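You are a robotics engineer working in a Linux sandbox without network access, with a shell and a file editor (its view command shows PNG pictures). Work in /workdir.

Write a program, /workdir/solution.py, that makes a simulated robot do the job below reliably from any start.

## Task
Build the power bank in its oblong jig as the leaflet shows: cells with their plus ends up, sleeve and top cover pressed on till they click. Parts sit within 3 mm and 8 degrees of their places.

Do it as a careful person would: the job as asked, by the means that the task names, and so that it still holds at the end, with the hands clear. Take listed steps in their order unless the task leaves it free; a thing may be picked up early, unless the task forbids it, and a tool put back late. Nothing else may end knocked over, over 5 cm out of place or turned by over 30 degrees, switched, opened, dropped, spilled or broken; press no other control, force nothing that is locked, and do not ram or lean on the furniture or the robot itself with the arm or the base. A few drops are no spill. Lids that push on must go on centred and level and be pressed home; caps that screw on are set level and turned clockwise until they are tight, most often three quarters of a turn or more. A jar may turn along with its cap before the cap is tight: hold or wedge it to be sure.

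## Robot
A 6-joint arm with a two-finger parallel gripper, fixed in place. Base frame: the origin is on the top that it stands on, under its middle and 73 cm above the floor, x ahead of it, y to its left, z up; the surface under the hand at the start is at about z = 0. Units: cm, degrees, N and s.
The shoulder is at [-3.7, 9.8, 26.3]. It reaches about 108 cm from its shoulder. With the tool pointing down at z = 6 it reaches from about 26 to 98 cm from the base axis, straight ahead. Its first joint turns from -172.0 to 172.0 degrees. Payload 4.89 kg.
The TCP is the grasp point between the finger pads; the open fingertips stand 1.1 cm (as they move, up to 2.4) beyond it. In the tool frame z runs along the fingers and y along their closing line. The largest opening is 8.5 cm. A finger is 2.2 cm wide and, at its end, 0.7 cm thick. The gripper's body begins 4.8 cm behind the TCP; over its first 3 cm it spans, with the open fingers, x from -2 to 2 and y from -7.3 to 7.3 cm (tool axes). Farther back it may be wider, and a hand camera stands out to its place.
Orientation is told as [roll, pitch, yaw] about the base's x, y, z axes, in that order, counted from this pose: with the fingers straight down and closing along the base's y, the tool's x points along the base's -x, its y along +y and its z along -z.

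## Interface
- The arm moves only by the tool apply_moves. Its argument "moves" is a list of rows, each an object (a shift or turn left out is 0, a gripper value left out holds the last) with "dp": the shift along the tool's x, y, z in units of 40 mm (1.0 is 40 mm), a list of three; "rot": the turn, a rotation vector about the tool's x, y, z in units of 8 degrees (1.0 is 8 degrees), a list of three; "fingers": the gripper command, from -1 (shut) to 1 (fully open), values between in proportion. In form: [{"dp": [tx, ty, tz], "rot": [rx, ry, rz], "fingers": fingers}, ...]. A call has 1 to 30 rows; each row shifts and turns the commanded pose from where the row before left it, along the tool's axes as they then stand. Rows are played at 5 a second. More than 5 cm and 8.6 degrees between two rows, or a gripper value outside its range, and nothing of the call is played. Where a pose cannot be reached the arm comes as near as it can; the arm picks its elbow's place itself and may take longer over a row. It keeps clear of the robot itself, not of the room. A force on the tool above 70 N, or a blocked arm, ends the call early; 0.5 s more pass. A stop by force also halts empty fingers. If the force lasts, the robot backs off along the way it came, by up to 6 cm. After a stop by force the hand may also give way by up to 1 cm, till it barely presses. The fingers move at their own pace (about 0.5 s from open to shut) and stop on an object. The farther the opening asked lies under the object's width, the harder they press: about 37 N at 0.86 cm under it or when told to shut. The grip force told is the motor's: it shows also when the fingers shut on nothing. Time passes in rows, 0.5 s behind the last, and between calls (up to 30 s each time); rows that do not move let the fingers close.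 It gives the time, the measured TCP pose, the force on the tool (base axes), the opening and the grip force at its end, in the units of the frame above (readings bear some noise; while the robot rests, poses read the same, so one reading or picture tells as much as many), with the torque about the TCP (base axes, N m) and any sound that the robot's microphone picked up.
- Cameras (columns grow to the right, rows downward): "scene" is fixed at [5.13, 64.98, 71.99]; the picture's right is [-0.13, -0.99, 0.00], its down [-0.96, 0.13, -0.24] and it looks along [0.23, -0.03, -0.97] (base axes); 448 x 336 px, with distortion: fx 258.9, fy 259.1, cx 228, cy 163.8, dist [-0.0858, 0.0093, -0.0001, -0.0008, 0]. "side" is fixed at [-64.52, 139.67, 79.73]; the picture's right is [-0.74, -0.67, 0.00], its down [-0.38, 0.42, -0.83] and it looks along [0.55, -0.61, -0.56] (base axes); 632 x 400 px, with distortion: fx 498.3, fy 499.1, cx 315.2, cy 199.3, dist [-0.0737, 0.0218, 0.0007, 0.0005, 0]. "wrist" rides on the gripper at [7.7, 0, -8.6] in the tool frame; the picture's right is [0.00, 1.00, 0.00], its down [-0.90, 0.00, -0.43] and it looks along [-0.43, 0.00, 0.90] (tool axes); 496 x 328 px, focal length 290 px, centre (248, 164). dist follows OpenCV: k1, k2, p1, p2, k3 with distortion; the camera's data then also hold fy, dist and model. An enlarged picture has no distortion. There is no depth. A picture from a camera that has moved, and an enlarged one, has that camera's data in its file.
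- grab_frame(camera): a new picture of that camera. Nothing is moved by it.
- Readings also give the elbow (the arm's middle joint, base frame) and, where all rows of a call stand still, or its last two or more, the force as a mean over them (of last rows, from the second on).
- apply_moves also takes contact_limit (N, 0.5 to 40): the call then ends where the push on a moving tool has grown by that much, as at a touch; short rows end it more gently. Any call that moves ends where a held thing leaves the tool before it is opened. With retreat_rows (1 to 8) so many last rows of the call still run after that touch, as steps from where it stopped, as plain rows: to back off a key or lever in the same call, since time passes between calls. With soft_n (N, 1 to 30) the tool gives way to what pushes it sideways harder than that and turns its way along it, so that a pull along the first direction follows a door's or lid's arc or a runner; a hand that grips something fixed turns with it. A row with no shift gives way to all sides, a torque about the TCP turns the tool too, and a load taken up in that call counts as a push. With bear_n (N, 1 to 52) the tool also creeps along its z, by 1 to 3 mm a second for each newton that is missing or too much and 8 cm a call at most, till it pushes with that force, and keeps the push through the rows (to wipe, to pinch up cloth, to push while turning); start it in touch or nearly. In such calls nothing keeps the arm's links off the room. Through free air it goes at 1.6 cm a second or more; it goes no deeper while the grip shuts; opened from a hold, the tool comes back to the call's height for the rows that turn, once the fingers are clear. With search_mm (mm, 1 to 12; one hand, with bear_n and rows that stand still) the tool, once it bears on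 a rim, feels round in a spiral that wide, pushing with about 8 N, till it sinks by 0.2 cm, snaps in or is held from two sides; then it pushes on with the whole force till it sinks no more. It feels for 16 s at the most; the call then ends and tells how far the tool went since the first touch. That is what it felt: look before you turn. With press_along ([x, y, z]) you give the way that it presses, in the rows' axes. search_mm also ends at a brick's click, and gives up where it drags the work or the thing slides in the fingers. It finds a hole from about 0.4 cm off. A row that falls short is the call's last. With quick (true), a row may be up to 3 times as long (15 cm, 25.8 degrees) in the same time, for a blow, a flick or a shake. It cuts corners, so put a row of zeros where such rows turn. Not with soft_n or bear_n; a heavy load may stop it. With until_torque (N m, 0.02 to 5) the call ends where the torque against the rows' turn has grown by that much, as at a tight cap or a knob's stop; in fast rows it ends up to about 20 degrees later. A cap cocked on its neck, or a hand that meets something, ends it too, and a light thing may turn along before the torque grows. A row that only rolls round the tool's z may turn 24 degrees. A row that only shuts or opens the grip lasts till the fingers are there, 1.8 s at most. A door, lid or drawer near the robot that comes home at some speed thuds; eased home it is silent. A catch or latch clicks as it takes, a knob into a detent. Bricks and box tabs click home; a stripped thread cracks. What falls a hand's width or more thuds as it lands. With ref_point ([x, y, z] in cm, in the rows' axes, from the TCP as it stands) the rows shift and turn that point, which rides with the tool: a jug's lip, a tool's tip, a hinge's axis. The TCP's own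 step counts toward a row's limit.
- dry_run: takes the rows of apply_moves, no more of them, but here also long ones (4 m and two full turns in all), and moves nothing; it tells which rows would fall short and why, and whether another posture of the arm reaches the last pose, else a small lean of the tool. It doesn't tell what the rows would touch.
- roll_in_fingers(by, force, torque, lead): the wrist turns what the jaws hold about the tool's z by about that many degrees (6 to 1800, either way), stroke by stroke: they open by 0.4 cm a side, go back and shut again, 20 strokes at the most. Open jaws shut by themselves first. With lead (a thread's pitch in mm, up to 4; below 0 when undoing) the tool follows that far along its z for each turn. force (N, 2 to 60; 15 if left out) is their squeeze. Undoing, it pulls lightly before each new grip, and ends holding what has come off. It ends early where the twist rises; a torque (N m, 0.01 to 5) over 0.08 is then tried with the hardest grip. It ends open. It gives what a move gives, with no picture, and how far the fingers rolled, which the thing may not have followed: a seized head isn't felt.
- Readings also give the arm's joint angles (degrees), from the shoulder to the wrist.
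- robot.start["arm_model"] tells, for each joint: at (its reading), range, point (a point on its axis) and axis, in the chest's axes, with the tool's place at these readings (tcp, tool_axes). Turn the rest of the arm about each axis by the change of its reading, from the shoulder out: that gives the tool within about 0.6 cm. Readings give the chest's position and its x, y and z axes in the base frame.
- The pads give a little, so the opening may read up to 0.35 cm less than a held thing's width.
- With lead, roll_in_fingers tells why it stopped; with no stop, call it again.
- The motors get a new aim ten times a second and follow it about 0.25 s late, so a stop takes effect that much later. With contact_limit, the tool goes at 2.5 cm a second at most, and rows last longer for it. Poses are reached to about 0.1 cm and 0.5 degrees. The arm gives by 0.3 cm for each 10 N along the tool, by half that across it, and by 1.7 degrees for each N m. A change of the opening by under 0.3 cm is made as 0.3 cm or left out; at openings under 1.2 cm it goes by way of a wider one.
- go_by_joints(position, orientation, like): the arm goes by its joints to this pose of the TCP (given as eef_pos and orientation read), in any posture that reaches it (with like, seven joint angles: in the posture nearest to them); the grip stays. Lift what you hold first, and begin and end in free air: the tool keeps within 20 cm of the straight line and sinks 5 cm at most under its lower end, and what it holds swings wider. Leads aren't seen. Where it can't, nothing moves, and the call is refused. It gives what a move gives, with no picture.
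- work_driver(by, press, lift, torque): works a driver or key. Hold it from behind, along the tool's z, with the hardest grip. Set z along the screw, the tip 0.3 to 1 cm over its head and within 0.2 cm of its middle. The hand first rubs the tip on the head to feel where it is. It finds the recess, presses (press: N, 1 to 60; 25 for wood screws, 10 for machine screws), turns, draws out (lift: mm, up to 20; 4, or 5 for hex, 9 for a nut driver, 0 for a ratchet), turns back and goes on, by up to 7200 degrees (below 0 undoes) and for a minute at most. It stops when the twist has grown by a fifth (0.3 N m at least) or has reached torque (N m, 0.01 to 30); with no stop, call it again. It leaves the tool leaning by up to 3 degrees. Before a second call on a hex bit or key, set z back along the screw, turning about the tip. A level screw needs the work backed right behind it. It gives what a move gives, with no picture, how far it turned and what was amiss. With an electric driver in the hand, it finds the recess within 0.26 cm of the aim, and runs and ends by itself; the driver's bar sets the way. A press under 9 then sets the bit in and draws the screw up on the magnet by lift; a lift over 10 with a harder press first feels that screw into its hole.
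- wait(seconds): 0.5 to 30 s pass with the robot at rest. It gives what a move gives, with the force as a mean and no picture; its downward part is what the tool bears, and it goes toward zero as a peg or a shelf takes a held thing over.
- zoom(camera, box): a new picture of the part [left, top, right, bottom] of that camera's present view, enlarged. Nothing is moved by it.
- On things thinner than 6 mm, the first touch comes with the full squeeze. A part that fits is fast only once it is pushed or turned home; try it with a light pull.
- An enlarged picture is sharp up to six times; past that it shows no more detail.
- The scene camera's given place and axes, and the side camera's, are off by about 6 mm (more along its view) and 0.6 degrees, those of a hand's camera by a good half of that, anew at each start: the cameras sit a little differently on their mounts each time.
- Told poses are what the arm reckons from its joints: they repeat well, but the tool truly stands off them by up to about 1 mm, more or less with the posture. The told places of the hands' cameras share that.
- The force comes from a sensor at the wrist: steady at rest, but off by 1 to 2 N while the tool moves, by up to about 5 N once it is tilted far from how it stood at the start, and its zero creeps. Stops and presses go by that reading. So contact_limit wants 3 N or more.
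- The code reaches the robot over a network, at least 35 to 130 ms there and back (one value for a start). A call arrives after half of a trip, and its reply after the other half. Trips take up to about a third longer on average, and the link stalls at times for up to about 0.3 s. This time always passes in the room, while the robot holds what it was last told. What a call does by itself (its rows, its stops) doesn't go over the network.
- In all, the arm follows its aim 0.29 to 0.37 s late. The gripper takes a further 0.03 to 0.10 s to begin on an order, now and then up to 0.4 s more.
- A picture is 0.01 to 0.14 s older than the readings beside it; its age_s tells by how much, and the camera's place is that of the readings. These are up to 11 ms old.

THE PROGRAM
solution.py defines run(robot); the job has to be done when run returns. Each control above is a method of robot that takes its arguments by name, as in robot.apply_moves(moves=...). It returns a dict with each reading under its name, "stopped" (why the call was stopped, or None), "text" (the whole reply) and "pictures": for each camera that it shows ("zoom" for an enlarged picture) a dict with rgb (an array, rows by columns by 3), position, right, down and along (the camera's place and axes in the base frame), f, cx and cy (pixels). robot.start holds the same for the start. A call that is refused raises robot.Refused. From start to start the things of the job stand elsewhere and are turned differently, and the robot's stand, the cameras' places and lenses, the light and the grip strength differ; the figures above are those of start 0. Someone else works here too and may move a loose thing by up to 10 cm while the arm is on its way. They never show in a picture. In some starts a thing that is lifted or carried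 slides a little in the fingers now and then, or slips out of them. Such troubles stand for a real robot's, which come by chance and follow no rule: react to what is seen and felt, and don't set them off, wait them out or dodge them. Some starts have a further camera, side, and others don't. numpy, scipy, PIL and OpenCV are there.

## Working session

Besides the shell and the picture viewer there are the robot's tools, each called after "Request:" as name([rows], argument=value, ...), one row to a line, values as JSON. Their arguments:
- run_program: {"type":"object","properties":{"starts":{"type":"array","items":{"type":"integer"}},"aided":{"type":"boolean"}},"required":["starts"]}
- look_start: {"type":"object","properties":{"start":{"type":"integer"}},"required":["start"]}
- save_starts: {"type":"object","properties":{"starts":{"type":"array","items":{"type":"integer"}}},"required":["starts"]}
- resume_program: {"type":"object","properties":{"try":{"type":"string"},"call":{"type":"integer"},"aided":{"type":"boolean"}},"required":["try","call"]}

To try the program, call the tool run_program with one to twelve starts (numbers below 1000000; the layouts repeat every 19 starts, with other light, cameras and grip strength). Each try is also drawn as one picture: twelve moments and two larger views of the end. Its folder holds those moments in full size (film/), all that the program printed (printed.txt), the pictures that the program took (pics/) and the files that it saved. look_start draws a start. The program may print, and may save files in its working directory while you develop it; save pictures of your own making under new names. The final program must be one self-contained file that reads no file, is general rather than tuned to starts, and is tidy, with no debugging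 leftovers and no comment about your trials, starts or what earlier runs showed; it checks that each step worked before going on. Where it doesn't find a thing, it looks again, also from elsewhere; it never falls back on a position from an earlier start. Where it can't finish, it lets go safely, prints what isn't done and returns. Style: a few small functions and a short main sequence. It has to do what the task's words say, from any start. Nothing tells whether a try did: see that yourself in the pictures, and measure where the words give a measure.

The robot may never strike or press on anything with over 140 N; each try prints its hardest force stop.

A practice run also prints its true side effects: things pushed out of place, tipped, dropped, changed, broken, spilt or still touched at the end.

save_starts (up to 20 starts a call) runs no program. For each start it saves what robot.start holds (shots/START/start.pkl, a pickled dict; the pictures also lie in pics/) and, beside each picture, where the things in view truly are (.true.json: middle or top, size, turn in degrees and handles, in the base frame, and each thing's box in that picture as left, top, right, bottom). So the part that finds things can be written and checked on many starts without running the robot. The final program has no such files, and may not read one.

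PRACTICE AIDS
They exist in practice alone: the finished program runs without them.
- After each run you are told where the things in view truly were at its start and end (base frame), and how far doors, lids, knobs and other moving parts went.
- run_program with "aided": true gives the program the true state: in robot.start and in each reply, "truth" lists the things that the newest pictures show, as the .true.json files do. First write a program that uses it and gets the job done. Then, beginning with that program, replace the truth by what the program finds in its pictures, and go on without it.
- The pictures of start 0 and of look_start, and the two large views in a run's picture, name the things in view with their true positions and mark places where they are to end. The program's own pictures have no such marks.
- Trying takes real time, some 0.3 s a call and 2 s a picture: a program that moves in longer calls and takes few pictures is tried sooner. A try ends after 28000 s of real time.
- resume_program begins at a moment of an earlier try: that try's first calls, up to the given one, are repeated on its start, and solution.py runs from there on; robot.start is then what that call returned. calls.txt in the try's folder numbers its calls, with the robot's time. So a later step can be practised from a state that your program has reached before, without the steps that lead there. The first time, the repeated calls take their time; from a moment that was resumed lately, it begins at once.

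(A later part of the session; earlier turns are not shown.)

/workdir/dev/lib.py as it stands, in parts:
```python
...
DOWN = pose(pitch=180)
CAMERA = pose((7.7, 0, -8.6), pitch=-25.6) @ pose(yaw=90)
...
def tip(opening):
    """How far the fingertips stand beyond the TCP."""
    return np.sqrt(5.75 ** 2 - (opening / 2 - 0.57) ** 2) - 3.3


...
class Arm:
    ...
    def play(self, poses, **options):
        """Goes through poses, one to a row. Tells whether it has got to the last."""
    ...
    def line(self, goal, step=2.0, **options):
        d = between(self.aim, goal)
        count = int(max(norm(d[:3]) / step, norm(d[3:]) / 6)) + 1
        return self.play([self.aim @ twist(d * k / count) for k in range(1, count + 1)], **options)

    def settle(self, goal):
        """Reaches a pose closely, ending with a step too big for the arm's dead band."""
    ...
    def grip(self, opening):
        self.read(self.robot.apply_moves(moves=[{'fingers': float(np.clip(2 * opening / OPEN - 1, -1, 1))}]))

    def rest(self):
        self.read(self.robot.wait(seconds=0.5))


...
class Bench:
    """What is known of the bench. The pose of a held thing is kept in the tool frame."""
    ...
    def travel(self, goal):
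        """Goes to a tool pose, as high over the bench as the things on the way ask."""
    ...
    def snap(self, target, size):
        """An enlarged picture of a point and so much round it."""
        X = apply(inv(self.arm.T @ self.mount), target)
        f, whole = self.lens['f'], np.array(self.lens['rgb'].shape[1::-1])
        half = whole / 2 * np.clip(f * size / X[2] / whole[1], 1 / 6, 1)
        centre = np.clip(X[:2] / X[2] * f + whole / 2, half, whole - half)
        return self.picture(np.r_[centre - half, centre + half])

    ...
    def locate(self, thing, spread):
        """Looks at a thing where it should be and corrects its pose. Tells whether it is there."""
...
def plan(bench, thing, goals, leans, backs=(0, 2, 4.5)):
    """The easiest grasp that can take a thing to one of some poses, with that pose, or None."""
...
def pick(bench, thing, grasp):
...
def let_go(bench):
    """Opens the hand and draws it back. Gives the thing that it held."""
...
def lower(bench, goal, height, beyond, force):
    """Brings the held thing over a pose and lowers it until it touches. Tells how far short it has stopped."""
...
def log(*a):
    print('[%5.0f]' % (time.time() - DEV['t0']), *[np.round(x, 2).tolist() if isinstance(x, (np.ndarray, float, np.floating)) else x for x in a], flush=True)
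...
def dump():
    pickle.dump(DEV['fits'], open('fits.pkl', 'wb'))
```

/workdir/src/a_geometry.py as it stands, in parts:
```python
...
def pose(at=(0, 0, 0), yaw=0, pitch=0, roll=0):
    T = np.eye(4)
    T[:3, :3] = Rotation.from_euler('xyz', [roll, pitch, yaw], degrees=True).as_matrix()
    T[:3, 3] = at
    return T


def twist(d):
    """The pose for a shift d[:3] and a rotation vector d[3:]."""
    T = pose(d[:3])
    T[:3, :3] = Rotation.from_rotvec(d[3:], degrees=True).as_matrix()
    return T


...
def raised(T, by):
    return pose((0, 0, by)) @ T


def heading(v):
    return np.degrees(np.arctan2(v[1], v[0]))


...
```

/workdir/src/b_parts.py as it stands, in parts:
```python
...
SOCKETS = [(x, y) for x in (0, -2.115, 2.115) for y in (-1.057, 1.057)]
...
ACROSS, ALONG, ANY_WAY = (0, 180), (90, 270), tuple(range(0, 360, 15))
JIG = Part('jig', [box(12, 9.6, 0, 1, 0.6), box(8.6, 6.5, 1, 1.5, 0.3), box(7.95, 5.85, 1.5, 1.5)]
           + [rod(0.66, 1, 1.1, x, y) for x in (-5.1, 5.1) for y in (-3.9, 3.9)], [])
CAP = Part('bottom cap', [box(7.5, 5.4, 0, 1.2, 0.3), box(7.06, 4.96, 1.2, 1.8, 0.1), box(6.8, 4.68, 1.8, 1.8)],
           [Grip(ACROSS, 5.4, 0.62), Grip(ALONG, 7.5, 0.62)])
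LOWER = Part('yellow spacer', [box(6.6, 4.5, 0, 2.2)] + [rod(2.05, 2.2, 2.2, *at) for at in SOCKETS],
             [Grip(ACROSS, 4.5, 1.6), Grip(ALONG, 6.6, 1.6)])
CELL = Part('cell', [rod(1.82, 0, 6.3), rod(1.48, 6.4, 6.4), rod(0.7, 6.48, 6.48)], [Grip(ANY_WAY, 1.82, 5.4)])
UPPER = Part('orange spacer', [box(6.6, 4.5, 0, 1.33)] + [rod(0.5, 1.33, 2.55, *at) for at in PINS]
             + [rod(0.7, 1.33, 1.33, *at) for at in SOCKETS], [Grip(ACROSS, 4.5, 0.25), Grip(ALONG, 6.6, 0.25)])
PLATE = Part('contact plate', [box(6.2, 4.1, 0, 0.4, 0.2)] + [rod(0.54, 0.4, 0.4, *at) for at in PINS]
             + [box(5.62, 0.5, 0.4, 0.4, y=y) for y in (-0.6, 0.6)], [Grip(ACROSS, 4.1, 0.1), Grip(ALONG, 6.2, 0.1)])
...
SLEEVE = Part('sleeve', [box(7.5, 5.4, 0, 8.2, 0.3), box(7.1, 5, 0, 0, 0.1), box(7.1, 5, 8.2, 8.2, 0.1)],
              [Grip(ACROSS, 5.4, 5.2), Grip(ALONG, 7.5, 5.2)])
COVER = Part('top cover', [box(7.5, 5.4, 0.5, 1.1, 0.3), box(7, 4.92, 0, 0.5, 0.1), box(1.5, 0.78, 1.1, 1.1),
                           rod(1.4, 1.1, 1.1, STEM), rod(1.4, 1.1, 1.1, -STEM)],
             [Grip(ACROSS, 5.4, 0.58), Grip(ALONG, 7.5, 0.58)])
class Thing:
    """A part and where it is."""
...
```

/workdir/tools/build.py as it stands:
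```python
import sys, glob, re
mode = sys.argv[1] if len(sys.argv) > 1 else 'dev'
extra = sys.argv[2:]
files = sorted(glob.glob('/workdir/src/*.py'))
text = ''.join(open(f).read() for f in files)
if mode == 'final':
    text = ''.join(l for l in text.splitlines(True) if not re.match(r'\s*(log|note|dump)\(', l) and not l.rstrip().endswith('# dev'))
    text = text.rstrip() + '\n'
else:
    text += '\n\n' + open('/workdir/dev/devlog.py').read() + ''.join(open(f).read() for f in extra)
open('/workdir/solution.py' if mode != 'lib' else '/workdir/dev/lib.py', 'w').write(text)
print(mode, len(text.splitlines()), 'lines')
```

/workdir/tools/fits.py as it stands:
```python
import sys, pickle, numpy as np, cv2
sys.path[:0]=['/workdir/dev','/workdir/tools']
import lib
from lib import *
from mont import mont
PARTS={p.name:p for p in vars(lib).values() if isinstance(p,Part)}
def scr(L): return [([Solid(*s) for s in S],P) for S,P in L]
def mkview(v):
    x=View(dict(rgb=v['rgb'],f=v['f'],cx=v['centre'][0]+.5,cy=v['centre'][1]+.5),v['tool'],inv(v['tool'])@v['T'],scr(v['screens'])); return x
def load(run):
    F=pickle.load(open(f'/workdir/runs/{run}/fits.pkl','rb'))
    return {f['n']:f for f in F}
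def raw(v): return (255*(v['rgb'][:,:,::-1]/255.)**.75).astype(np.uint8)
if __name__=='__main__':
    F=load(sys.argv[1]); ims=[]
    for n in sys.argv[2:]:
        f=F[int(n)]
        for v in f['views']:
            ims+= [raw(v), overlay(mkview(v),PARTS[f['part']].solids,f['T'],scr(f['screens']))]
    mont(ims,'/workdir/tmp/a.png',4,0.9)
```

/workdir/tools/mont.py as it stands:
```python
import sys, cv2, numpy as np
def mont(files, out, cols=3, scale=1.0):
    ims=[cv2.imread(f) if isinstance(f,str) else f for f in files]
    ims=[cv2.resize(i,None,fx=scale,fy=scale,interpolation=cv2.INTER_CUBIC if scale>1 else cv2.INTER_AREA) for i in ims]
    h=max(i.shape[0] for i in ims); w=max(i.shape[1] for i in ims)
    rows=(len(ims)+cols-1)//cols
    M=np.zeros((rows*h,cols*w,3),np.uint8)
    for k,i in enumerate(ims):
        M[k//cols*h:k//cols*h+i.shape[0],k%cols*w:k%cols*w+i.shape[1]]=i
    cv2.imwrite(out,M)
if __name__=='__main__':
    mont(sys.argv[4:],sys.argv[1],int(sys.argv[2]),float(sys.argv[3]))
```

```bash
cd /workdir; cat runs/011_start12/printed.txt | grep -v "stop:" | sed 's/the force on the tool changed.*//' | cut -c1-200; python3 tools/build.py lib; python3 tools/fits.py 011_start12 16 19 22 23 25 26
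```

```text
[    5] fit001 locate board [58.35, 5.38, 0.05, 164.35, 0.07, -0.65] sup 0.89 d [-0.03, -0.09, 0.05, -0.65, 0.06, 0.35]
[    5] install board [58.34, 5.34, 3.75, 74.35, -0.65, -0.07] [68.03, 14.53, 12.43, -89.65, -0.0, 0.0]
[    7] fit002 pre board [58.35, 5.36, 0.05, 164.46, 0.07, -0.65] sup 0.9 d [0.0, 0.02, 0.0, -0.0, -0.0, 0.11]
[    8]   grip 1.4 1.36 [1.0, 1.0, 0.1]
[   12] fit003 hand board [68.14, 14.55, 12.04, 0.21, -0.27, -0.24] sup 0.88 d [0.07, 0.04, 0.02, 0.01, -0.03, -0.24]
[   12]   in hand [0.04, 0.07, -0.02, -0.03, 0.0, 0.24]
[   13]   hover err [0.02, 0.01, -0.03, -0.07, 0.26, 0.04] [0.1, 0.2, 0.0]
[   15]   PUT board [0.08, -0.01, 0.03, 0.16, -0.07, -0.04] [0.0, 0.7, 1.0] z 8.76 ["stopped in row 7: 
[   21] fit004 locate board [68.01, 14.54, 8.77, 0.19, -0.16, -0.1] sup 0.98 d [-0.11, 0.02, 0.02, -0.26, -0.09, -0.12]
[   22]   PLACED board [-0.02, 0.01, 8.71, 0.19, -0.16, -0.1]
[   25] fit005 locate lens [105.46, 8.69, 0.09, 0.13, -0.45, 0.22] sup 0.95 d [0.06, -0.01, 0.09, 0.23, -0.45, 0.13]
[   25] rearrange lens [104.6, 8.68, 3.09, 0.05, -20.45, 0.24] [78.0, -4.0, 0.0, 0.0, 0.0, 0.0] [77.16, -4.0, 3.0, 0.0, -20.0, 0.0]
[   27] fit006 pre lens [105.49, 8.68, 0.09, -0.2, -0.45, 0.22] sup 0.9 d [0.03, -0.01, -0.0, -0.0, -0.0, -0.33]
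[   28]   grip 1.27 1.3 [-0.1, -0.3, 0.1]
[   31] fit007 hand lens [78.06, -3.99, 3.03, 0.28, -0.52, 0.1] sup 0.81 d [0.06, 0.01, -0.0, 0.06, -0.68, 0.01]
[   31]   in hand [-0.02, 0.01, 0.02, -0.07, -0.68, 0.01]
[   31]   hover err [-0.01, -0.03, -0.02, -0.12, -0.02, -0.04] [0.2, -0.3, -1.3]
[   32]   PUT lens [0.02, -0.03, 0.1, 0.1, -0.02, 0.08] [0.6, -0.2, 1.2] z 0.1 ["stopped in row 6: 
[   36] fit008 locate lens [77.97, -4.05, 0.03, -0.21, 0.11, 0.07] sup 0.86 d [-0.06, -0.02, -0.06, -0.04, 0.14, -0.28]
[   38] install lens [77.97, -4.05, 3.18, -15.21, 0.13, 0.03] [65.91, 14.53, 12.38, 0.19, -0.0, 0.0]
[   42] fit009 pre lens [78.01, -4.04, 0.03, -0.13, 0.11, 0.07] sup 0.9 d [0.05, 0.01, 0.0, -0.0, 0.0, 0.08]
[   42]   grip 1.27 1.3 [0.6, 0.6, 1.4]
[   46] fit010 hand lens [65.79, 14.47, 13.52, 15.19, -1.17, -0.0] sup 0.92 d [0.01, 0.01, 0.07, -0.13, -0.75, 0.0]
[   46]   in hand [0.04, 0.01, -0.07, -0.07, -0.75, -0.0]
[   47]   hover err [-0.06, -0.03, -0.02, 0.0, -0.03, -0.2] [1.3, 0.2, 0.5]
[   49]   PUT lens [0.02, -0.03, 0.0, 0.02, 0.07, -0.2] [0.1, 0.4, 1.2] z 9.23 ["stopped in row 10: 
[   56] fit011 locate lens [65.94, 14.53, 9.23, 14.85, -0.65, 0.52] sup 0.73 d [0.01, 0.02, -0.01, 0.5, -0.72, -0.14]
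[   56]   PLACED lens [-2.09, -0.0, 9.17, 14.85, -0.65, 0.52]
[   59] fit012 locate push cap [50.69, 1.75, 0.09, -0.35, -0.1, 0.8] sup 0.65 d [0.09, 0.05, 0.09, 0.8, -0.11, -0.35]
[   62] install push cap [50.68, 1.7, 3.34, -15.34, 0.11, 0.8] [70.11, 14.54, 12.48, 0.19, -0.0, 0.0]
[   63] fit013 pre push cap [50.63, 1.8, 0.09, -0.34, -0.1, 0.8] sup 0.8 d [-0.06, 0.05, -0.0, 0.0, 0.0, 0.01]
[   65]   grip 1.27 1.3 [-0.4, 0.4, 0.1]
[   68] fit014 hand push cap [70.08, 14.59, 13.55, 15.02, -0.52, -0.18] sup 0.92 d [-0.03, 0.07, -0.02, -0.2, -0.22, 0.07]
[   68]   in hand [0.06, 0.06, 0.02, 0.13, -0.26, -0.07]
[   68]   hover err [-0.03, 0.03, -0.0, -0.07, 0.05, 0.07] [0.7, 0.2, 0.9]
[   72]   PUT push cap [0.02, -0.02, -0.0, 0.08, 0.03, -0.07] [0.5, 0.3, 0.3] z 9.23 ["stopped in row 10: 
[   80] fit015 locate push cap [70.14, 14.52, 9.26, 15.03, -0.14, 0.16] sup 0.94 d [-0.0, -0.01, 0.04, 0.08, -0.17, -0.09]
[   80]   PLACED push cap [2.11, -0.01, 9.2, 15.03, -0.14, 0.16]
[   83] fit016 locate sleeve [94.49, 20.39, 2.76, -92.77, -0.13, 90.43] sup 0.9 d [-0.01, 0.06, -0.1, 0.43, 0.23, 0.13]
[   84] rearrange sleeve [88.78, 20.67, 3.82, -2.72, -20.43, -0.14] [78.0, -4.0, 0.0, 180.0, 0.0, 0.0] [78.0, -5.1, 5.71, -90.0, 70.0, -0.0]
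[   86] fit017 pre sleeve [94.5, 20.38, 2.76, -92.84, -0.13, 90.43] sup 0.78 d [0.01, -0.0, -0.0, -0.0, -0.07, 0.0]
[   87]   grip 7.53 7.5 [0.5, -0.3, -0.6]
[   91] fit018 hand sleeve [77.97, -3.99, 3.02, 180.0, 0.08, 0.04] sup 0.85 d [-0.0, 0.03, -0.05, -0.29, -0.06, -0.01]
[   91]   in hand [-0.07, 0.01, -0.04, 0.01, 0.29, 0.06]
[   92]   hover err [-0.02, 0.03, 0.01, -0.08, 0.37, -0.35] [0.3, 0.5, -1.7]
[   93]   PUT sleeve [-0.02, -0.0, 0.09, -0.06, -0.16, 0.06] [0.2, 0.6, 0.6] z 0.09 ["stopped in row 5: 
[   97] fit019 locate sleeve [77.95, -3.94, 0.05, 179.82, -0.1, -0.22] sup 0.76 d [0.07, -0.06, -0.04, -0.16, 0.06, -0.23]
[   97] install sleeve [77.96, -3.97, 7.29, -0.18, 0.1, 0.22] [68.03, 14.53, 9.46, -0.0, -0.0, 0.0]
[  100] fit020 pre sleeve [77.95, -3.87, 0.05, -179.85, -0.1, -0.22] sup 0.8 d [-0.0, -0.07, -0.0, 0.0, -0.0, 0.32]
[  101]   grip 5.43 5.4 [0.0, -0.2, 0.5]
[  104] fit021 hand sleeve [68.1, 14.66, 13.8, 179.68, 0.43, 0.13] sup 0.84 d [-0.05, -0.08, 0.08, 0.35, 0.53, -0.14]
[  104]   in hand [0.02, 0.12, -0.08, 0.35, -0.53, 0.14]
[  105]   hover err [0.02, -0.05, -0.01, 0.03, -0.03, 0.02] [1.0, -0.2, -0.5]
[  108]   PUT sleeve [-0.06, -0.02, 0.23, 0.03, 0.13, -0.02] [0.6, 0.6, 1.5] z 2.45 ["stopped in row 4: 
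[  111]   push 2.45 [1.0, 0.6, 1.5] ["stopped in row 7: 
[  113]   push 2.45 [1.0, 0.0, 1.4] ["stopped in row 7: 
[  116]   push 2.45 [1.2, 0.2, 1.8] ["stopped in row 7: 
[  119]   push 2.43 [1.9, -0.3, 0.3] ["stopped in row 7: 
[  126] fit022 locate sleeve [68.03, 14.59, 2.32, 179.77, -0.06, 0.05] sup 0.79 d [0.01, -0.0, -0.11, -0.09, -0.29, -0.12]
[  126]   PLACED sleeve [-0.0, 0.06, 2.26, 179.77, -0.06, 0.05]
[  130] fit023 locate top cover [75.85, 25.38, 0.04, 25.64, -0.59, 0.0] sup 0.88 d [0.03, -0.04, 0.04, 0.01, -0.59, 0.64]
[  130] install top cover [75.82, 25.37, 2.66, -154.36, 0.59, -0.0] [68.03, 14.59, 12.64, -0.23, -0.0, -0.0]
[  133] fit024 pre top cover [75.88, 25.32, 0.04, 25.54, -0.59, 0.0] sup 0.87 d [0.01, -0.07, -0.0, -0.0, -0.0, -0.1]
[  135]   grip 5.4 5.4 [-0.5, 0.0, 0.4]
[  141] fit025 hand top cover [68.02, 14.64, 13.77, 179.87, 0.56, -0.13] sup 0.96 d [0.02, -0.02, 0.07, 0.06, 0.55, 0.13]
[  141]   in hand [0.04, 0.02, -0.07, 0.06, -0.55, -0.13]
[  143]   hover err [0.01, -0.08, -0.02, -0.13, -0.06, -0.0] [0.6, 1.1, -0.2]
[  144]   PUT top cover [-0.03, -0.01, 0.2, 0.17, -0.04, 0.0] [0.0, 1.3, 2.2] z 10.22 ["stopped in row 8: 
[  148]   push 10.22 [0.3, 0.9, 2.0] ["stopped in row 8: 
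[  151]   push 10.22 [0.2, 0.5, 1.9] ["stopped in row 6: 
[  155]   push 10.22 [0.1, 0.9, 1.1] ["stopped in row 8: 
[  159]   push 10.22 [0.7, -0.2, 2.2] ["stopped in row 7: 
[  166] fit026 locate top cover [68.06, 14.56, 10.2, -179.76, 0.27, 0.99] sup 0.86 d [-0.01, 0.05, -0.02, 0.82, 0.31, 0.47]
[  166]   PLACED top cover [0.03, 0.03, 10.14, -179.76, 0.27, 0.99]
lib 693 lines
```

View /workdir/tmp/a.png

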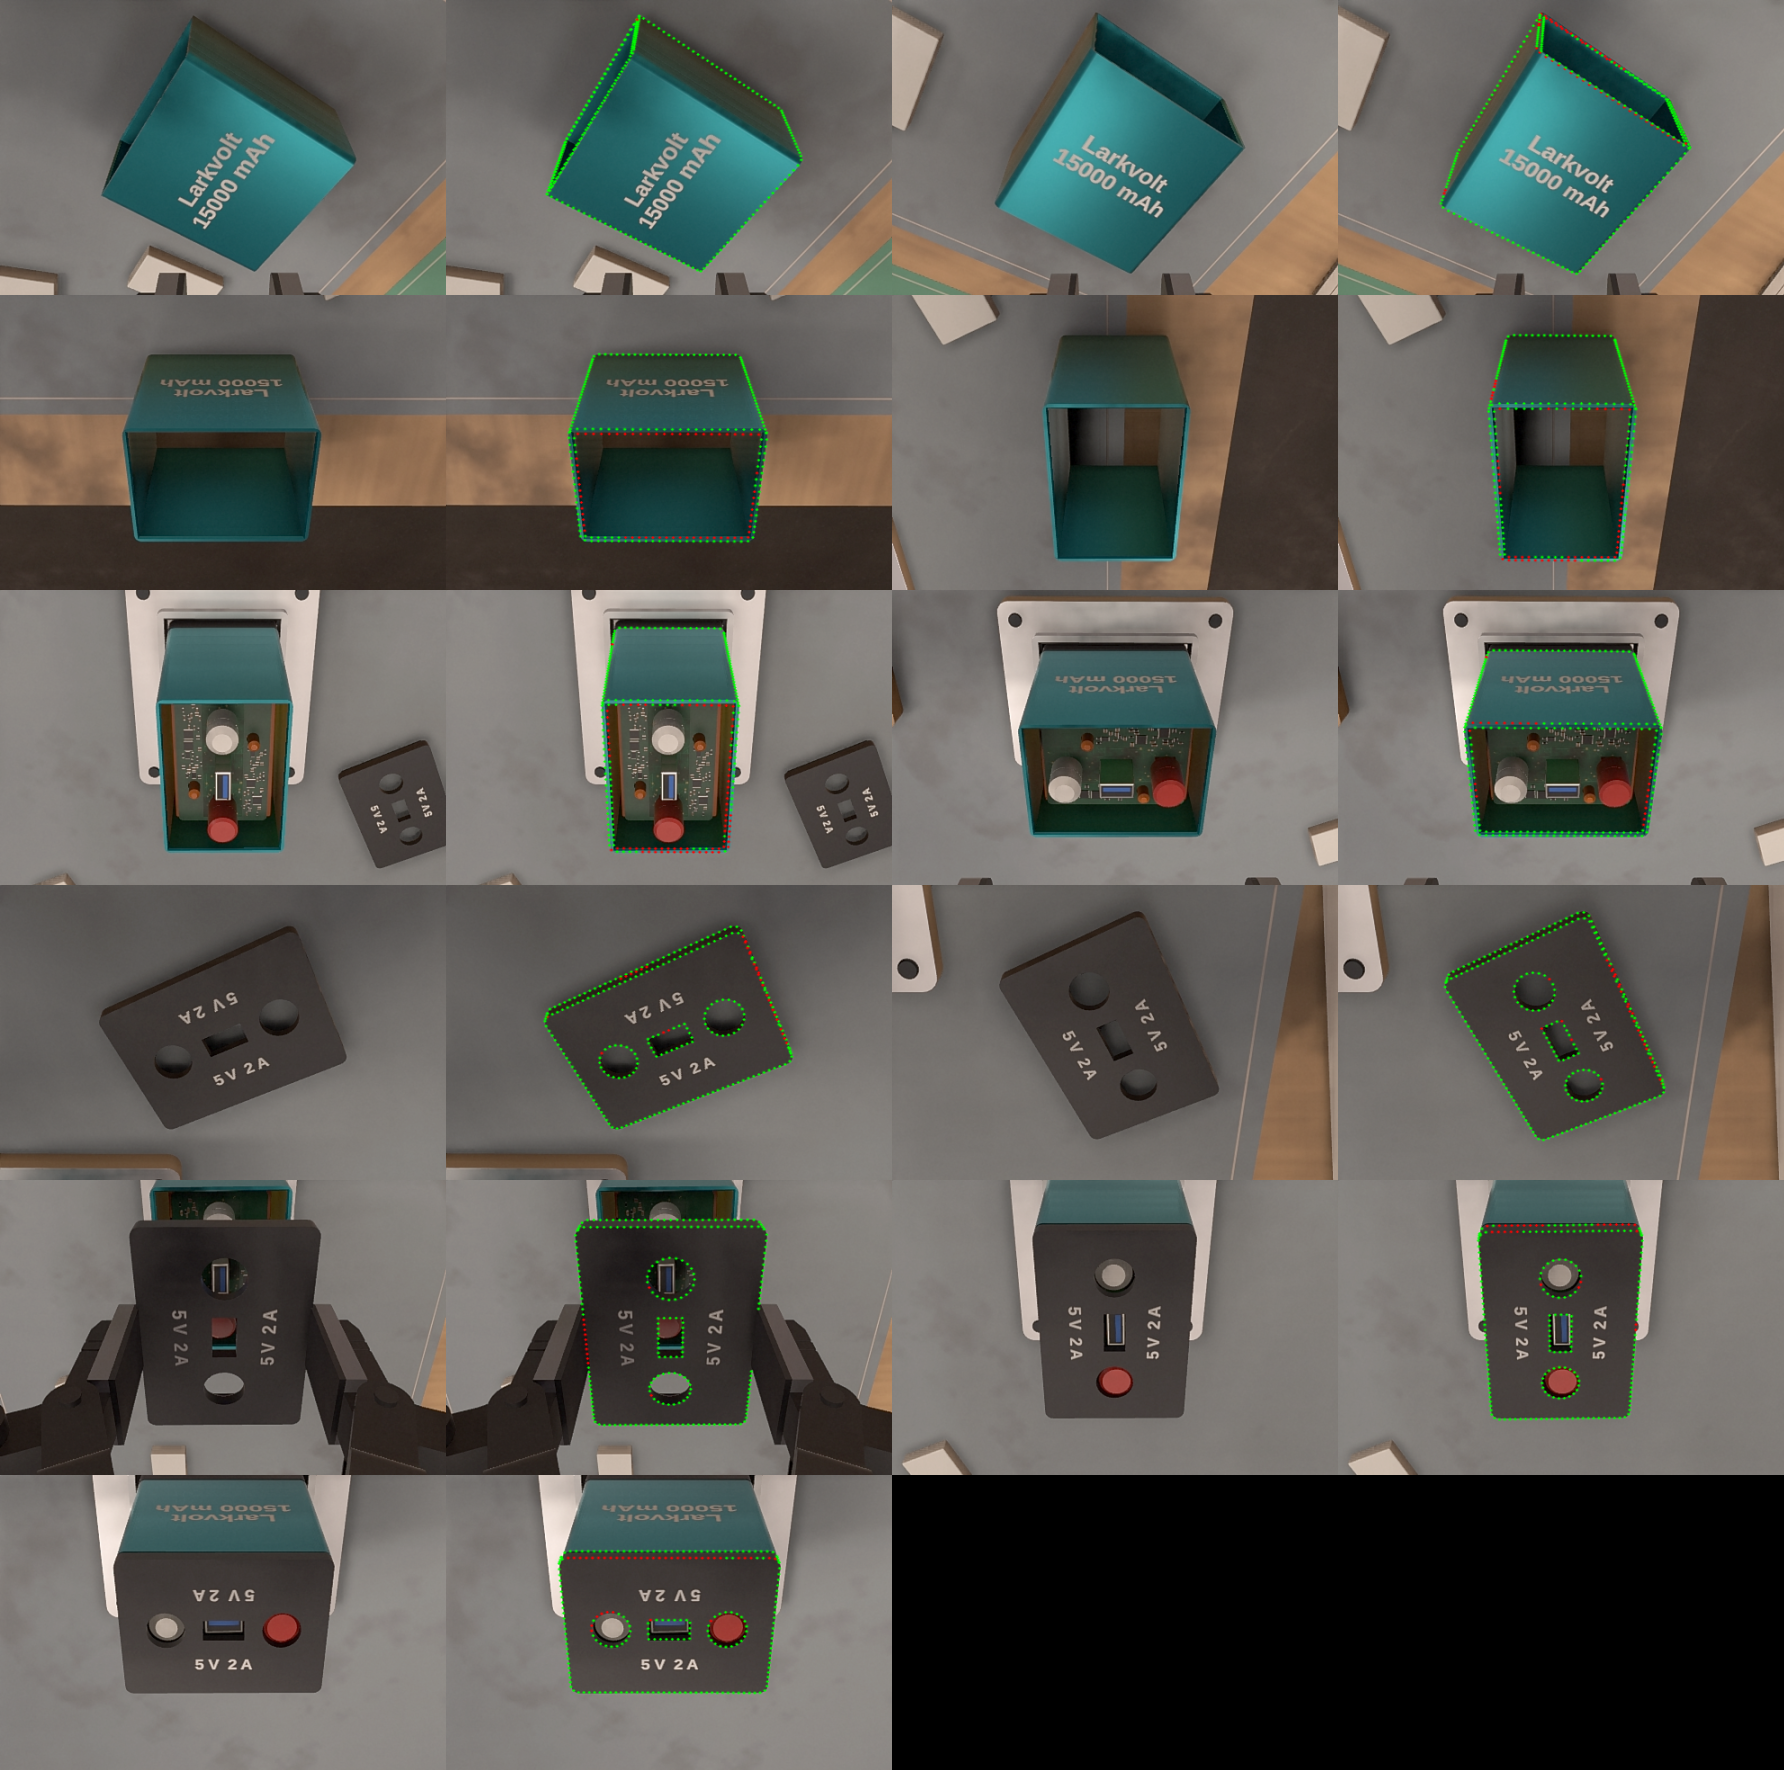

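```bash
cd /workdir; tail -62 runs/011_start12/calls.txt | tr '\n' ';'
```

```text
508 811.4 s apply_moves;509 813.3 s apply_moves;510 814.5 s apply_moves;511 818.5 s apply_moves;512 819.6 s wait;513 819.7 s zoom;514 821.4 s apply_moves;515 822.8 s apply_moves;516 829.6 s apply_moves;517 831.1 s apply_moves;518 833.2 s apply_moves;519 834.3 s wait;520 836.3 s apply_moves;521 837.4 s wait;522 839.4 s apply_moves;523 840.5 s wait;524 842.5 s apply_moves;525 843.6 s wait;526 844.8 s apply_moves;527 846.2 s apply_moves;528 851.4 s apply_moves;529 852.5 s wait;530 852.6 s zoom;531 856.9 s apply_moves;532 858.0 s wait;533 858.1 s zoom;534 862.1 s apply_moves;535 863.2 s wait;536 863.3 s zoom;537 867.5 s apply_moves;538 868.6 s wait;539 868.7 s zoom;540 870.2 s apply_moves;541 876.3 s apply_moves;542 877.6 s apply_moves;543 879.0 s apply_moves;544 879.1 s zoom;545 881.5 s apply_moves;546 883.4 s apply_moves;547 884.6 s apply_moves;548 891.6 s apply_moves;549 892.7 s wait;550 892.8 s zoom;551 894.5 s apply_moves;552 895.9 s apply_moves;553 898.1 s apply_moves;554 900.4 s apply_moves;555 901.5 s wait;556 903.4 s apply_moves;557 904.5 s wait;558 906.7 s apply_moves;559 907.8 s wait;560 909.8 s apply_moves;561 910.9 s wait;562 912.1 s apply_moves;563 913.5 s apply_moves;564 917.9 s apply_moves;565 919.0 s wait;566 919.1 s zoom;567 923.4 s apply_moves;568 924.5 s wait;569 924.6 s zoom;
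```

```bash
cd /workdir; cat > dev/exp3.py <<'E'
def extra(arm): return arm.text.split('chest axes')[1].split('\n')[1:]
def press_test(bench, top, opening, T):
    arm = bench.arm
    arm.grip(opening)
    at = pose((*T[:2, 3], top + tip(opening)), heading(T[:3, 0])) @ DOWN
    arm.settle(raised(at, 1))
    arm.line(raised(at, -1), step=0.2, contact_limit=4)
    log('touch', arm.T[2, 3] - tip(arm.opening), arm.force, extra(arm))
    for k in range(14):
        arm.play([raised(arm.aim, -0.15)]); e = extra(arm); arm.rest()
        log('  step', k, arm.aim[2, 3] - tip(arm.opening), arm.T[2, 3] - tip(arm.opening), arm.force, e, extra(arm))
        if arm.force[2] > 45: break
    arm.line(raised(arm.aim, 5))
def main(robot):
    robot.start['pictures'] = dict(wrist=dict(f=289.7, rgb=np.zeros((328, 496, 3))))
    bench = Bench(robot); arm = bench.arm
    bench.mount = CAMERA @ twist(np.array([-0.17, 0.16, -0.4, 0.08, 0.01, -0.05]))
    J = pose((68.03, 14.53, 0.06))
    jig = Thing(JIG, J); cap = Thing(CAP, raised(J, .96)); up = Thing(UPPER, raised(J, 6.94) @ pose(yaw=.35))
    sleeve, cover = Thing(SLEEVE, raised(J, 2.26)), Thing(COVER, pose((75.8, 25.4, 0), 25))
    bench.stack = [jig, cap, Thing(LOWER, raised(J, 1.4))] + [Thing(CELL, J @ pose((*at, 1.58))) for at in SOCKETS] + [up, Thing(PLATE, raised(J, 8.27)), sleeve]
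    bench.loose = [cover]
    press_test(bench, 10.5, 4.6, J)
    bench.locate(sleeve, (0.1, 0.1, 0.2, 1, 1, 1))
    bench.locate(cover, (0.1, 0.1, 0.2, 1, 1, 1))
    grasp, goal = plan(bench, cover, [(0, raised(J, 9.9) @ pose(yaw=y)) for y in ACROSS], (0,))
    pick(bench, cover, grasp); lower(bench, goal, 1.8, 0.5, 6); bench.stack.append(let_go(bench))
    bench.locate(cover, (0.1, 0.1, 0.2, 1, 1, 1))
    bench.travel(raised(J, 17) @ DOWN)
    press_test(bench, 11.3, 3.4, J)
    bench.locate(cover, (0.1, 0.1, 0.2, 1, 1, 1))
def run(robot):
    try: main(robot)
    finally: dump()
E
python3 tools/build.py dev dev/exp3.py; python3 -c "import solution"
```

```text
dev 727 lines
```

Request:
resume_program(try="011_start12", call=527)

```text
start 12: the program ran to its end; ended at 993 s after 107 calls; force stops 1, the hardest at 70 N; side effects: none; picture: runs/012_start12/film.png
truly, at the start (base frame, cm): black bottom cap middle [62.4, -0.7, 0.9], turned 11.0 degrees; yellow cell spacer middle [46.2, 38.8, 1.1], turned -26.0 degrees; green round cell middle [52.9, -7.4, 3.3], turned 155.0 degrees; green round cell middle [43.3, 4.5, 3.3], turned -26.0 degrees; green round cell middle [52.9, 7.4, 3.3], turned 103.0 degrees; green round cell middle [50.5, 26.5, 3.3], turned -58.0 degrees; green round cell middle [75.0, 9.7, 3.3], turned -175.0 degrees; green round cell middle [38.2, 16.0, 3.3], turned -129.0 degrees; orange cell spacer middle [74.4, 0.5, 1.4], turned 108.0 degrees; blue contact plate middle [84.5, 4.3, 1.2], turned 18.0 degrees; green converter board middle [58.3, 5.3, 1.1], turned 164.0 degrees; red push cap middle [50.6, 1.7, 1.0], turned -85.0 degrees; white torch lens middle [105.4, 8.7, 0.9], turned -36.0 degrees; teal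 case sleeve middle [90.3, 20.6, 2.7], turned -93.0 degrees; black top cover middle [75.8, 25.4, 0.6], turned 25.0 degrees; wooden cell block middle [49.0, 17.0, 0.8], turned 0.0 degrees
truly, at the end (base frame, cm): black bottom cap middle [68.0, 14.5, 1.9], turned -180.0 degrees; yellow cell spacer middle [68.1, 14.5, 2.5], turned 0.0 degrees; green round cell middle [70.2, 13.5, 4.8], turned -168.0 degrees; green round cell middle [70.2, 15.6, 4.8], turned -136.0 degrees; orange cell spacer middle [68.1, 14.6, 8.3], turned -180.0 degrees; blue contact plate middle [68.1, 14.5, 8.5], turned 0.0 degrees; green converter board middle [68.1, 14.5, 9.8], turned 0.0 degrees; red push cap middle [70.2, 14.5, 10.2], turned -69.0 degrees; white torch lens middle [66.0, 14.5, 10.1], turned -21.0 degrees; teal case sleeve middle [68.0, 14.5, 6.3], turned -180.0 degrees; black top cover middle [68.0, 14.5, 10.5], turned 0.0 degrees; wooden cell block middle [49.0, 17.0, 0.8], turned 0.0 degrees; white spacer block middle [84.4, 4.1, 0.5], turned 22.0 degrees; leaflet middle [78.9, 43.8, 13.3], turned 13.0 degrees; white spacer block middle [93.0, 10.0, 0.5], turned 0.0 degrees
65] sup 0.89 d [0.09, 0.03, -0.05, -0.65, -0.54, 0.17]
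[  141]    stop: stopped in row 9: the force on the tool changed by as much as was asked; the commanded pose now lies on the row's line, as far along as the tool got
[  141] touch 11.17 [0.2, 0.5, 0.5] ['stops so far: 1, the hardest at 70 N', "stopped in row 9: the force on the tool changed by as much as was asked; the commanded pose now lies on the row's line, as far along as the tool got"]
[  142]   step 0 11.02 11.17 [0.0, 0.1, 2.5] ['stops so far: 1, the hardest at 70 N'] ['stops so far: 1, the hardest at 70 N']
[  144]   step 1 10.87 11.16 [-0.9, 0.2, 6.9] ['stops so far: 1, the hardest at 70 N'] ['stops so far: 1, the hardest at 70 N']
[  146]   step 2 10.72 11.16 [-1.8, 0.5, 9.2] ['stops so far: 1, the hardest at 70 N'] ['stops so far: 1, the hardest at 70 N']
[  147]   step 3 10.58 11.13 [-3.1, -0.1, 13.2] ['stops so far: 1, the hardest at 70 N'] ['stops so far: 1, the hardest at 70 N']
[  149]   step 4 10.43 11.13 [-1.7, 0.0, 15.4] ['stops so far: 1, the hardest at 70 N'] ['stops so far: 1, the hardest at 70 N']
[  150]   step 5 10.28 11.11 [-2.8, 0.0, 19.5] ['stops so far: 1, the hardest at 70 N'] ['stops so far: 1, the hardest at 70 N']
[  152]   step 6 10.13 11.05 [-3.2, -0.1, 20.5] ['heard: snap', 'stops so far: 1, the hardest at 70 N'] ['stops so far: 1, the hardest at 70 N']
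[  153]   step 7 9.98 11.04 [-5.4, 0.1, 22.7] ['stops so far: 1, the hardest at 70 N'] ['stops so far: 1, the hardest at 70 N']
[  156]   step 8 9.81 11.05 [-7.0, -0.4, 28.1] ['stops so far: 1, the hardest at 70 N'] ['stops so far: 1, the hardest at 70 N']
[  157]   step 9 9.66 11.04 [-6.1, -0.6, 31.5] ['stops so far: 1, the hardest at 70 N'] ['stops so far: 1, the hardest at 70 N']
[  159]   step 10 9.51 11.04 [-6.6, -0.6, 33.7] ['stops so far: 1, the hardest at 70 N'] ['stops so far: 1, the hardest at 70 N']
[  160]   step 11 9.36 11.04 [-7.7, -0.8, 38.4] ['stops so far: 1, the hardest at 70 N'] ['stops so far: 1, the hardest at 70 N']
[  162]   step 12 9.21 11.04 [-8.2, -0.8, 40.4] ['stops so far: 1, the hardest at 70 N'] ['stops so far: 1, the hardest at 70 N']
[  164]   step 13 9.06 11.04 [-9.7, -0.8, 45.0] ['stops so far: 1, the hardest at 70 N'] ['stops so far: 1, the hardest at 70 N']
[  165]    stop: stopped in row 3: the held thing left the tool; the commanded pose is now the measured one
[  170] fit006 locate top cover [68.08, 14.59, 9.97, 0.09, -0.3, -0.1] sup 0.93 d [0.02, 0.02, -0.1, 0.54, 0.08, -0.09]
```

```bash
cd /workdir; cat runs/012_start12/printed.txt | grep -v "stop:" | sed 's/the force on the tool changed.*//' | cut -c1-200
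```

```text
[   90] touch 10.54 [0.3, -0.8, 1.0] ["stopped in row 8: 
[   92]   step 0 10.4 10.54 [0.1, -0.6, 4.6] [] []
[   93]   step 1 10.26 10.52 [-0.2, -0.8, 6.8] [] []
[   95]   step 2 10.11 10.51 [0.6, -0.7, 8.8] [] []
[   96]   step 3 9.97 10.5 [-0.8, -0.2, 11.7] [] []
[   99]   step 4 9.77 10.46 [-1.1, 0.5, 15.2] [] []
[  100]   step 5 9.62 10.43 [-1.3, -0.4, 17.2] [] []
[  102]   step 6 9.47 10.35 [-2.1, -0.6, 20.3] ['heard: snap'] []
[  103]   step 7 9.32 10.34 [-2.4, -0.7, 22.2] [] []
[  105]   step 8 9.17 10.32 [-3.8, -0.6, 26.5] [] []
[  106]   step 9 9.03 10.31 [-4.5, -0.5, 28.9] [] []
[  108]   step 10 8.88 10.3 [-4.7, 0.8, 31.1] [] []
[  109]   step 11 8.73 10.28 [-6.3, 0.0, 35.7] [] []
[  111]   step 12 8.59 10.28 [-6.8, 0.8, 37.9] [] []
[  113]   step 13 8.44 9.86 [-0.7, 0.3, 2.3] [] ['stops so far: 1, the hardest at 70 N', 'stopped: the force on the tool passed its limit at 70 N (the readings are from after the stop); the commanded 
[  119] fit001 locate sleeve [68.02, 14.57, 2.18, 0.04, 0.05, -0.03] sup 0.84 d [-0.01, 0.04, -0.14, -0.03, 0.05, 0.04]
[  123] fit002 locate top cover [75.86, 25.39, 0.02, 25.63, -0.47, -0.44] sup 0.92 d [0.05, -0.03, 0.02, -0.44, -0.47, 0.63]
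[  125] fit003 pre top cover [75.83, 25.4, 0.02, 25.35, -0.47, -0.44] sup 1.0 d [-0.02, 0.02, 0.0, -0.0, 0.0, -0.28]
[  126]   grip 5.4 5.4 [0.5, 0.5, 0.8]
[  129] fit004 hand top cover [68.06, 14.58, 13.78, 0.02, 0.26, 0.31] sup 0.95 d [-0.06, 0.07, 0.08, 0.35, 0.43, -0.11]
[  129]   in hand [0.04, 0.06, -0.08, -0.35, 0.43, 0.11]
[  130]   hover err [-0.06, -0.02, 0.01, -0.01, 0.16, -0.02] [1.4, 0.6, -0.3]
[  131]   PUT top cover [-0.06, 0.01, 0.17, 0.01, 0.16, 0.02] [0.4, 0.7, 1.1] z 10.13 ['stops so far: 1, the hardest at 70 N', "stopped in row 8: 
[  138] fit005 locate top cover [68.06, 14.57, 10.08, 0.19, -0.38, -0.65] sup 0.89 d [0.09, 0.03, -0.05, -0.65, -0.54, 0.17]
[  141] touch 11.17 [0.2, 0.5, 0.5] ['stops so far: 1, the hardest at 70 N', "stopped in row 9: 
[  142]   step 0 11.02 11.17 [0.0, 0.1, 2.5] ['stops so far: 1, the hardest at 70 N'] ['stops so far: 1, the hardest at 70 N']
[  144]   step 1 10.87 11.16 [-0.9, 0.2, 6.9] ['stops so far: 1, the hardest at 70 N'] ['stops so far: 1, the hardest at 70 N']
[  146]   step 2 10.72 11.16 [-1.8, 0.5, 9.2] ['stops so far: 1, the hardest at 70 N'] ['stops so far: 1, the hardest at 70 N']
[  147]   step 3 10.58 11.13 [-3.1, -0.1, 13.2] ['stops so far: 1, the hardest at 70 N'] ['stops so far: 1, the hardest at 70 N']
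[  149]   step 4 10.43 11.13 [-1.7, 0.0, 15.4] ['stops so far: 1, the hardest at 70 N'] ['stops so far: 1, the hardest at 70 N']
[  150]   step 5 10.28 11.11 [-2.8, 0.0, 19.5] ['stops so far: 1, the hardest at 70 N'] ['stops so far: 1, the hardest at 70 N']
[  152]   step 6 10.13 11.05 [-3.2, -0.1, 20.5] ['heard: snap', 'stops so far: 1, the hardest at 70 N'] ['stops so far: 1, the hardest at 70 N']
[  153]   step 7 9.98 11.04 [-5.4, 0.1, 22.7] ['stops so far: 1, the hardest at 70 N'] ['stops so far: 1, the hardest at 70 N']
[  156]   step 8 9.81 11.05 [-7.0, -0.4, 28.1] ['stops so far: 1, the hardest at 70 N'] ['stops so far: 1, the hardest at 70 N']
[  157]   step 9 9.66 11.04 [-6.1, -0.6, 31.5] ['stops so far: 1, the hardest at 70 N'] ['stops so far: 1, the hardest at 70 N']
[  159]   step 10 9.51 11.04 [-6.6, -0.6, 33.7] ['stops so far: 1, the hardest at 70 N'] ['stops so far: 1, the hardest at 70 N']
[  160]   step 11 9.36 11.04 [-7.7, -0.8, 38.4] ['stops so far: 1, the hardest at 70 N'] ['stops so far: 1, the hardest at 70 N']
[  162]   step 12 9.21 11.04 [-8.2, -0.8, 40.4] ['stops so far: 1, the hardest at 70 N'] ['stops so far: 1, the hardest at 70 N']
[  164]   step 13 9.06 11.04 [-9.7, -0.8, 45.0] ['stops so far: 1, the hardest at 70 N'] ['stops so far: 1, the hardest at 70 N']
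[  170] fit006 locate top cover [68.08, 14.59, 9.97, 0.09, -0.3, -0.1] sup 0.93 d [0.02, 0.02, -0.1, 0.54, 0.08, -0.09]
```

```bash
cd /workdir
python3 - <<'E'
import json, glob, pickle, numpy as np
for i in range(19):
    s=pickle.load(open(f'shots/{i}/start.pkl','rb'))
    th={}
    for f in glob.glob(f'shots/{i}/pics/*.true.json'):
        for t in json.load(open(f))['things']: th[(t['name'],tuple(t['centre']))]=t
    P=np.array([t['centre'][:2] for t in th.values() if not any(k in t['name'] for k in ('leaflet','meter','block'))])
    d=P-[6,0]; b=np.degrees(np.arctan2(d[:,1],d[:,0])); r=np.hypot(*d.T); e=np.array(s['eef_pos'])
    print(i,s['eef_pos'],s['orientation'],'hand bearing %.0f r %.0f'%(np.degrees(np.arctan2(e[1],e[0]-6)),np.hypot(e[0]-6,e[1])),'parts n',len(P),'bearing %.0f..%.0f r %.0f..%.0f'%(b.min(),b.max(),r.min(),r.max()), np.round(s['pictures']['scene']['position']), round(s['pictures']['wrist']['f']), sorted({t['name'] for t in th.values() if any(k in t['name'] for k in ('leaflet','meter','block'))}))
E
```

```text
0 [29.91, 42.64, 29.99] [0.0, -0.1, 0.0] hand bearing 61 r 49 parts n 15 bearing 61..102 r 30..97 [ 5. 65. 72.] 290 ['yellow current meter']
1 [-6.46, 61.6, 27.14] [0.0, 0.0, 0.0] hand bearing 101 r 63 parts n 15 bearing 67..98 r 37..98 [40. 50. 72.] 290 ['white spacer block']
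2 [45.38, 26.15, 31.02] [0.0, 0.0, 0.0] hand bearing 34 r 47 parts n 16 bearing -5..29 r 30..103 [  5. -50.  56.] 290 []
3 [36.8, -51.83, 31.5] [0.0, 0.0, 0.0] hand bearing -59 r 60 parts n 15 bearing -56..-17 r 46..106 [22. 50. 56.] 290 ['wooden cell block']
4 [42.5, 9.08, 27.04] [0.0, -0.1, 0.0] hand bearing 14 r 38 parts n 15 bearing -4..35 r 40..100 [ 22. -64.  56.] 290 ['wooden cell block']
5 [50.09, -25.94, 29.52] [0.0, 0.0, -0.1] hand bearing -30 r 51 parts n 15 bearing -7..34 r 30..95 [22. 50. 72.] 290 []
6 [33.74, 44.49, 27.47] [-0.1, 0.0, 0.0] hand bearing 58 r 52 parts n 15 bearing 66..101 r 46..99 [22. 50. 56.] 290 ['leaflet']
7 [42.05, 41.36, 23.96] [0.0, 0.1, -0.1] hand bearing 49 r 55 parts n 15 bearing 64..99 r 41..98 [22. 65. 72.] 290 ['yellow current meter']
8 [44.26, 1.33, 30.32] [0.0, 0.0, 0.0] hand bearing 2 r 38 parts n 15 bearing -11..37 r 35..101 [ 40. -50.  72.] 290 ['wooden cell block']
9 [45.82, 35.78, 26.9] [0.0, 0.0, 0.0] hand bearing 42 r 54 parts n 15 bearing 76..102 r 35..97 [ 5. 50. 56.] 290 ['yellow current meter']
10 [35.76, 40.72, 26.69] [0.0, 0.0, 0.1] hand bearing 54 r 50 parts n 15 bearing -5..29 r 44..101 [  5. -50.  72.] 290 ['leaflet']
11 [51.35, 37.32, 28.55] [0.0, 0.0, 0.0] hand bearing 39 r 59 parts n 15 bearing -8..37 r 34..97 [ 22. -64.  56.] 290 ['leaflet']
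12 [46.2, 1.54, 30.61] [0.1, -0.1, -0.1] hand bearing 2 r 40 parts n 15 bearing -9..44 r 36..100 [  5. -64.  72.] 290 ['wooden cell block']
13 [41.78, -20.82, 26.98] [0.0, 0.1, 0.1] hand bearing -30 r 41 parts n 15 bearing -7..20 r 34..99 [22. 50. 56.] 290 []
14 [37.72, -44.48, 29.61] [0.0, 0.0, 0.1] hand bearing -55 r 55 parts n 15 bearing -56..-12 r 31..98 [  5. -65.  56.] 290 ['wooden cell block']
15 [15.99, -49.67, 25.24] [0.0, 0.0, 0.1] hand bearing -79 r 51 parts n 15 bearing -54..-13 r 48..104 [ 22. -65.  56.] 290 []
16 [60.14, -3.99, 28.97] [0.0, 0.0, 0.1] hand bearing -4 r 54 parts n 15 bearing -9..41 r 37..98 [  5. -65.  72.] 290 ['wooden cell block']
17 [38.12, -33.52, 24.32] [0.0, 0.0, 0.0] hand bearing -46 r 46 parts n 15 bearing -4..28 r 53..100 [ 40. -50.  72.] 290 []
18 [40.45, 21.63, 28.46] [0.0, 0.1, 0.0] hand bearing 32 r 41 parts n 15 bearing -7..22 r 39..100 [ 22. -65.  72.] 290 ['wooden cell block']
```

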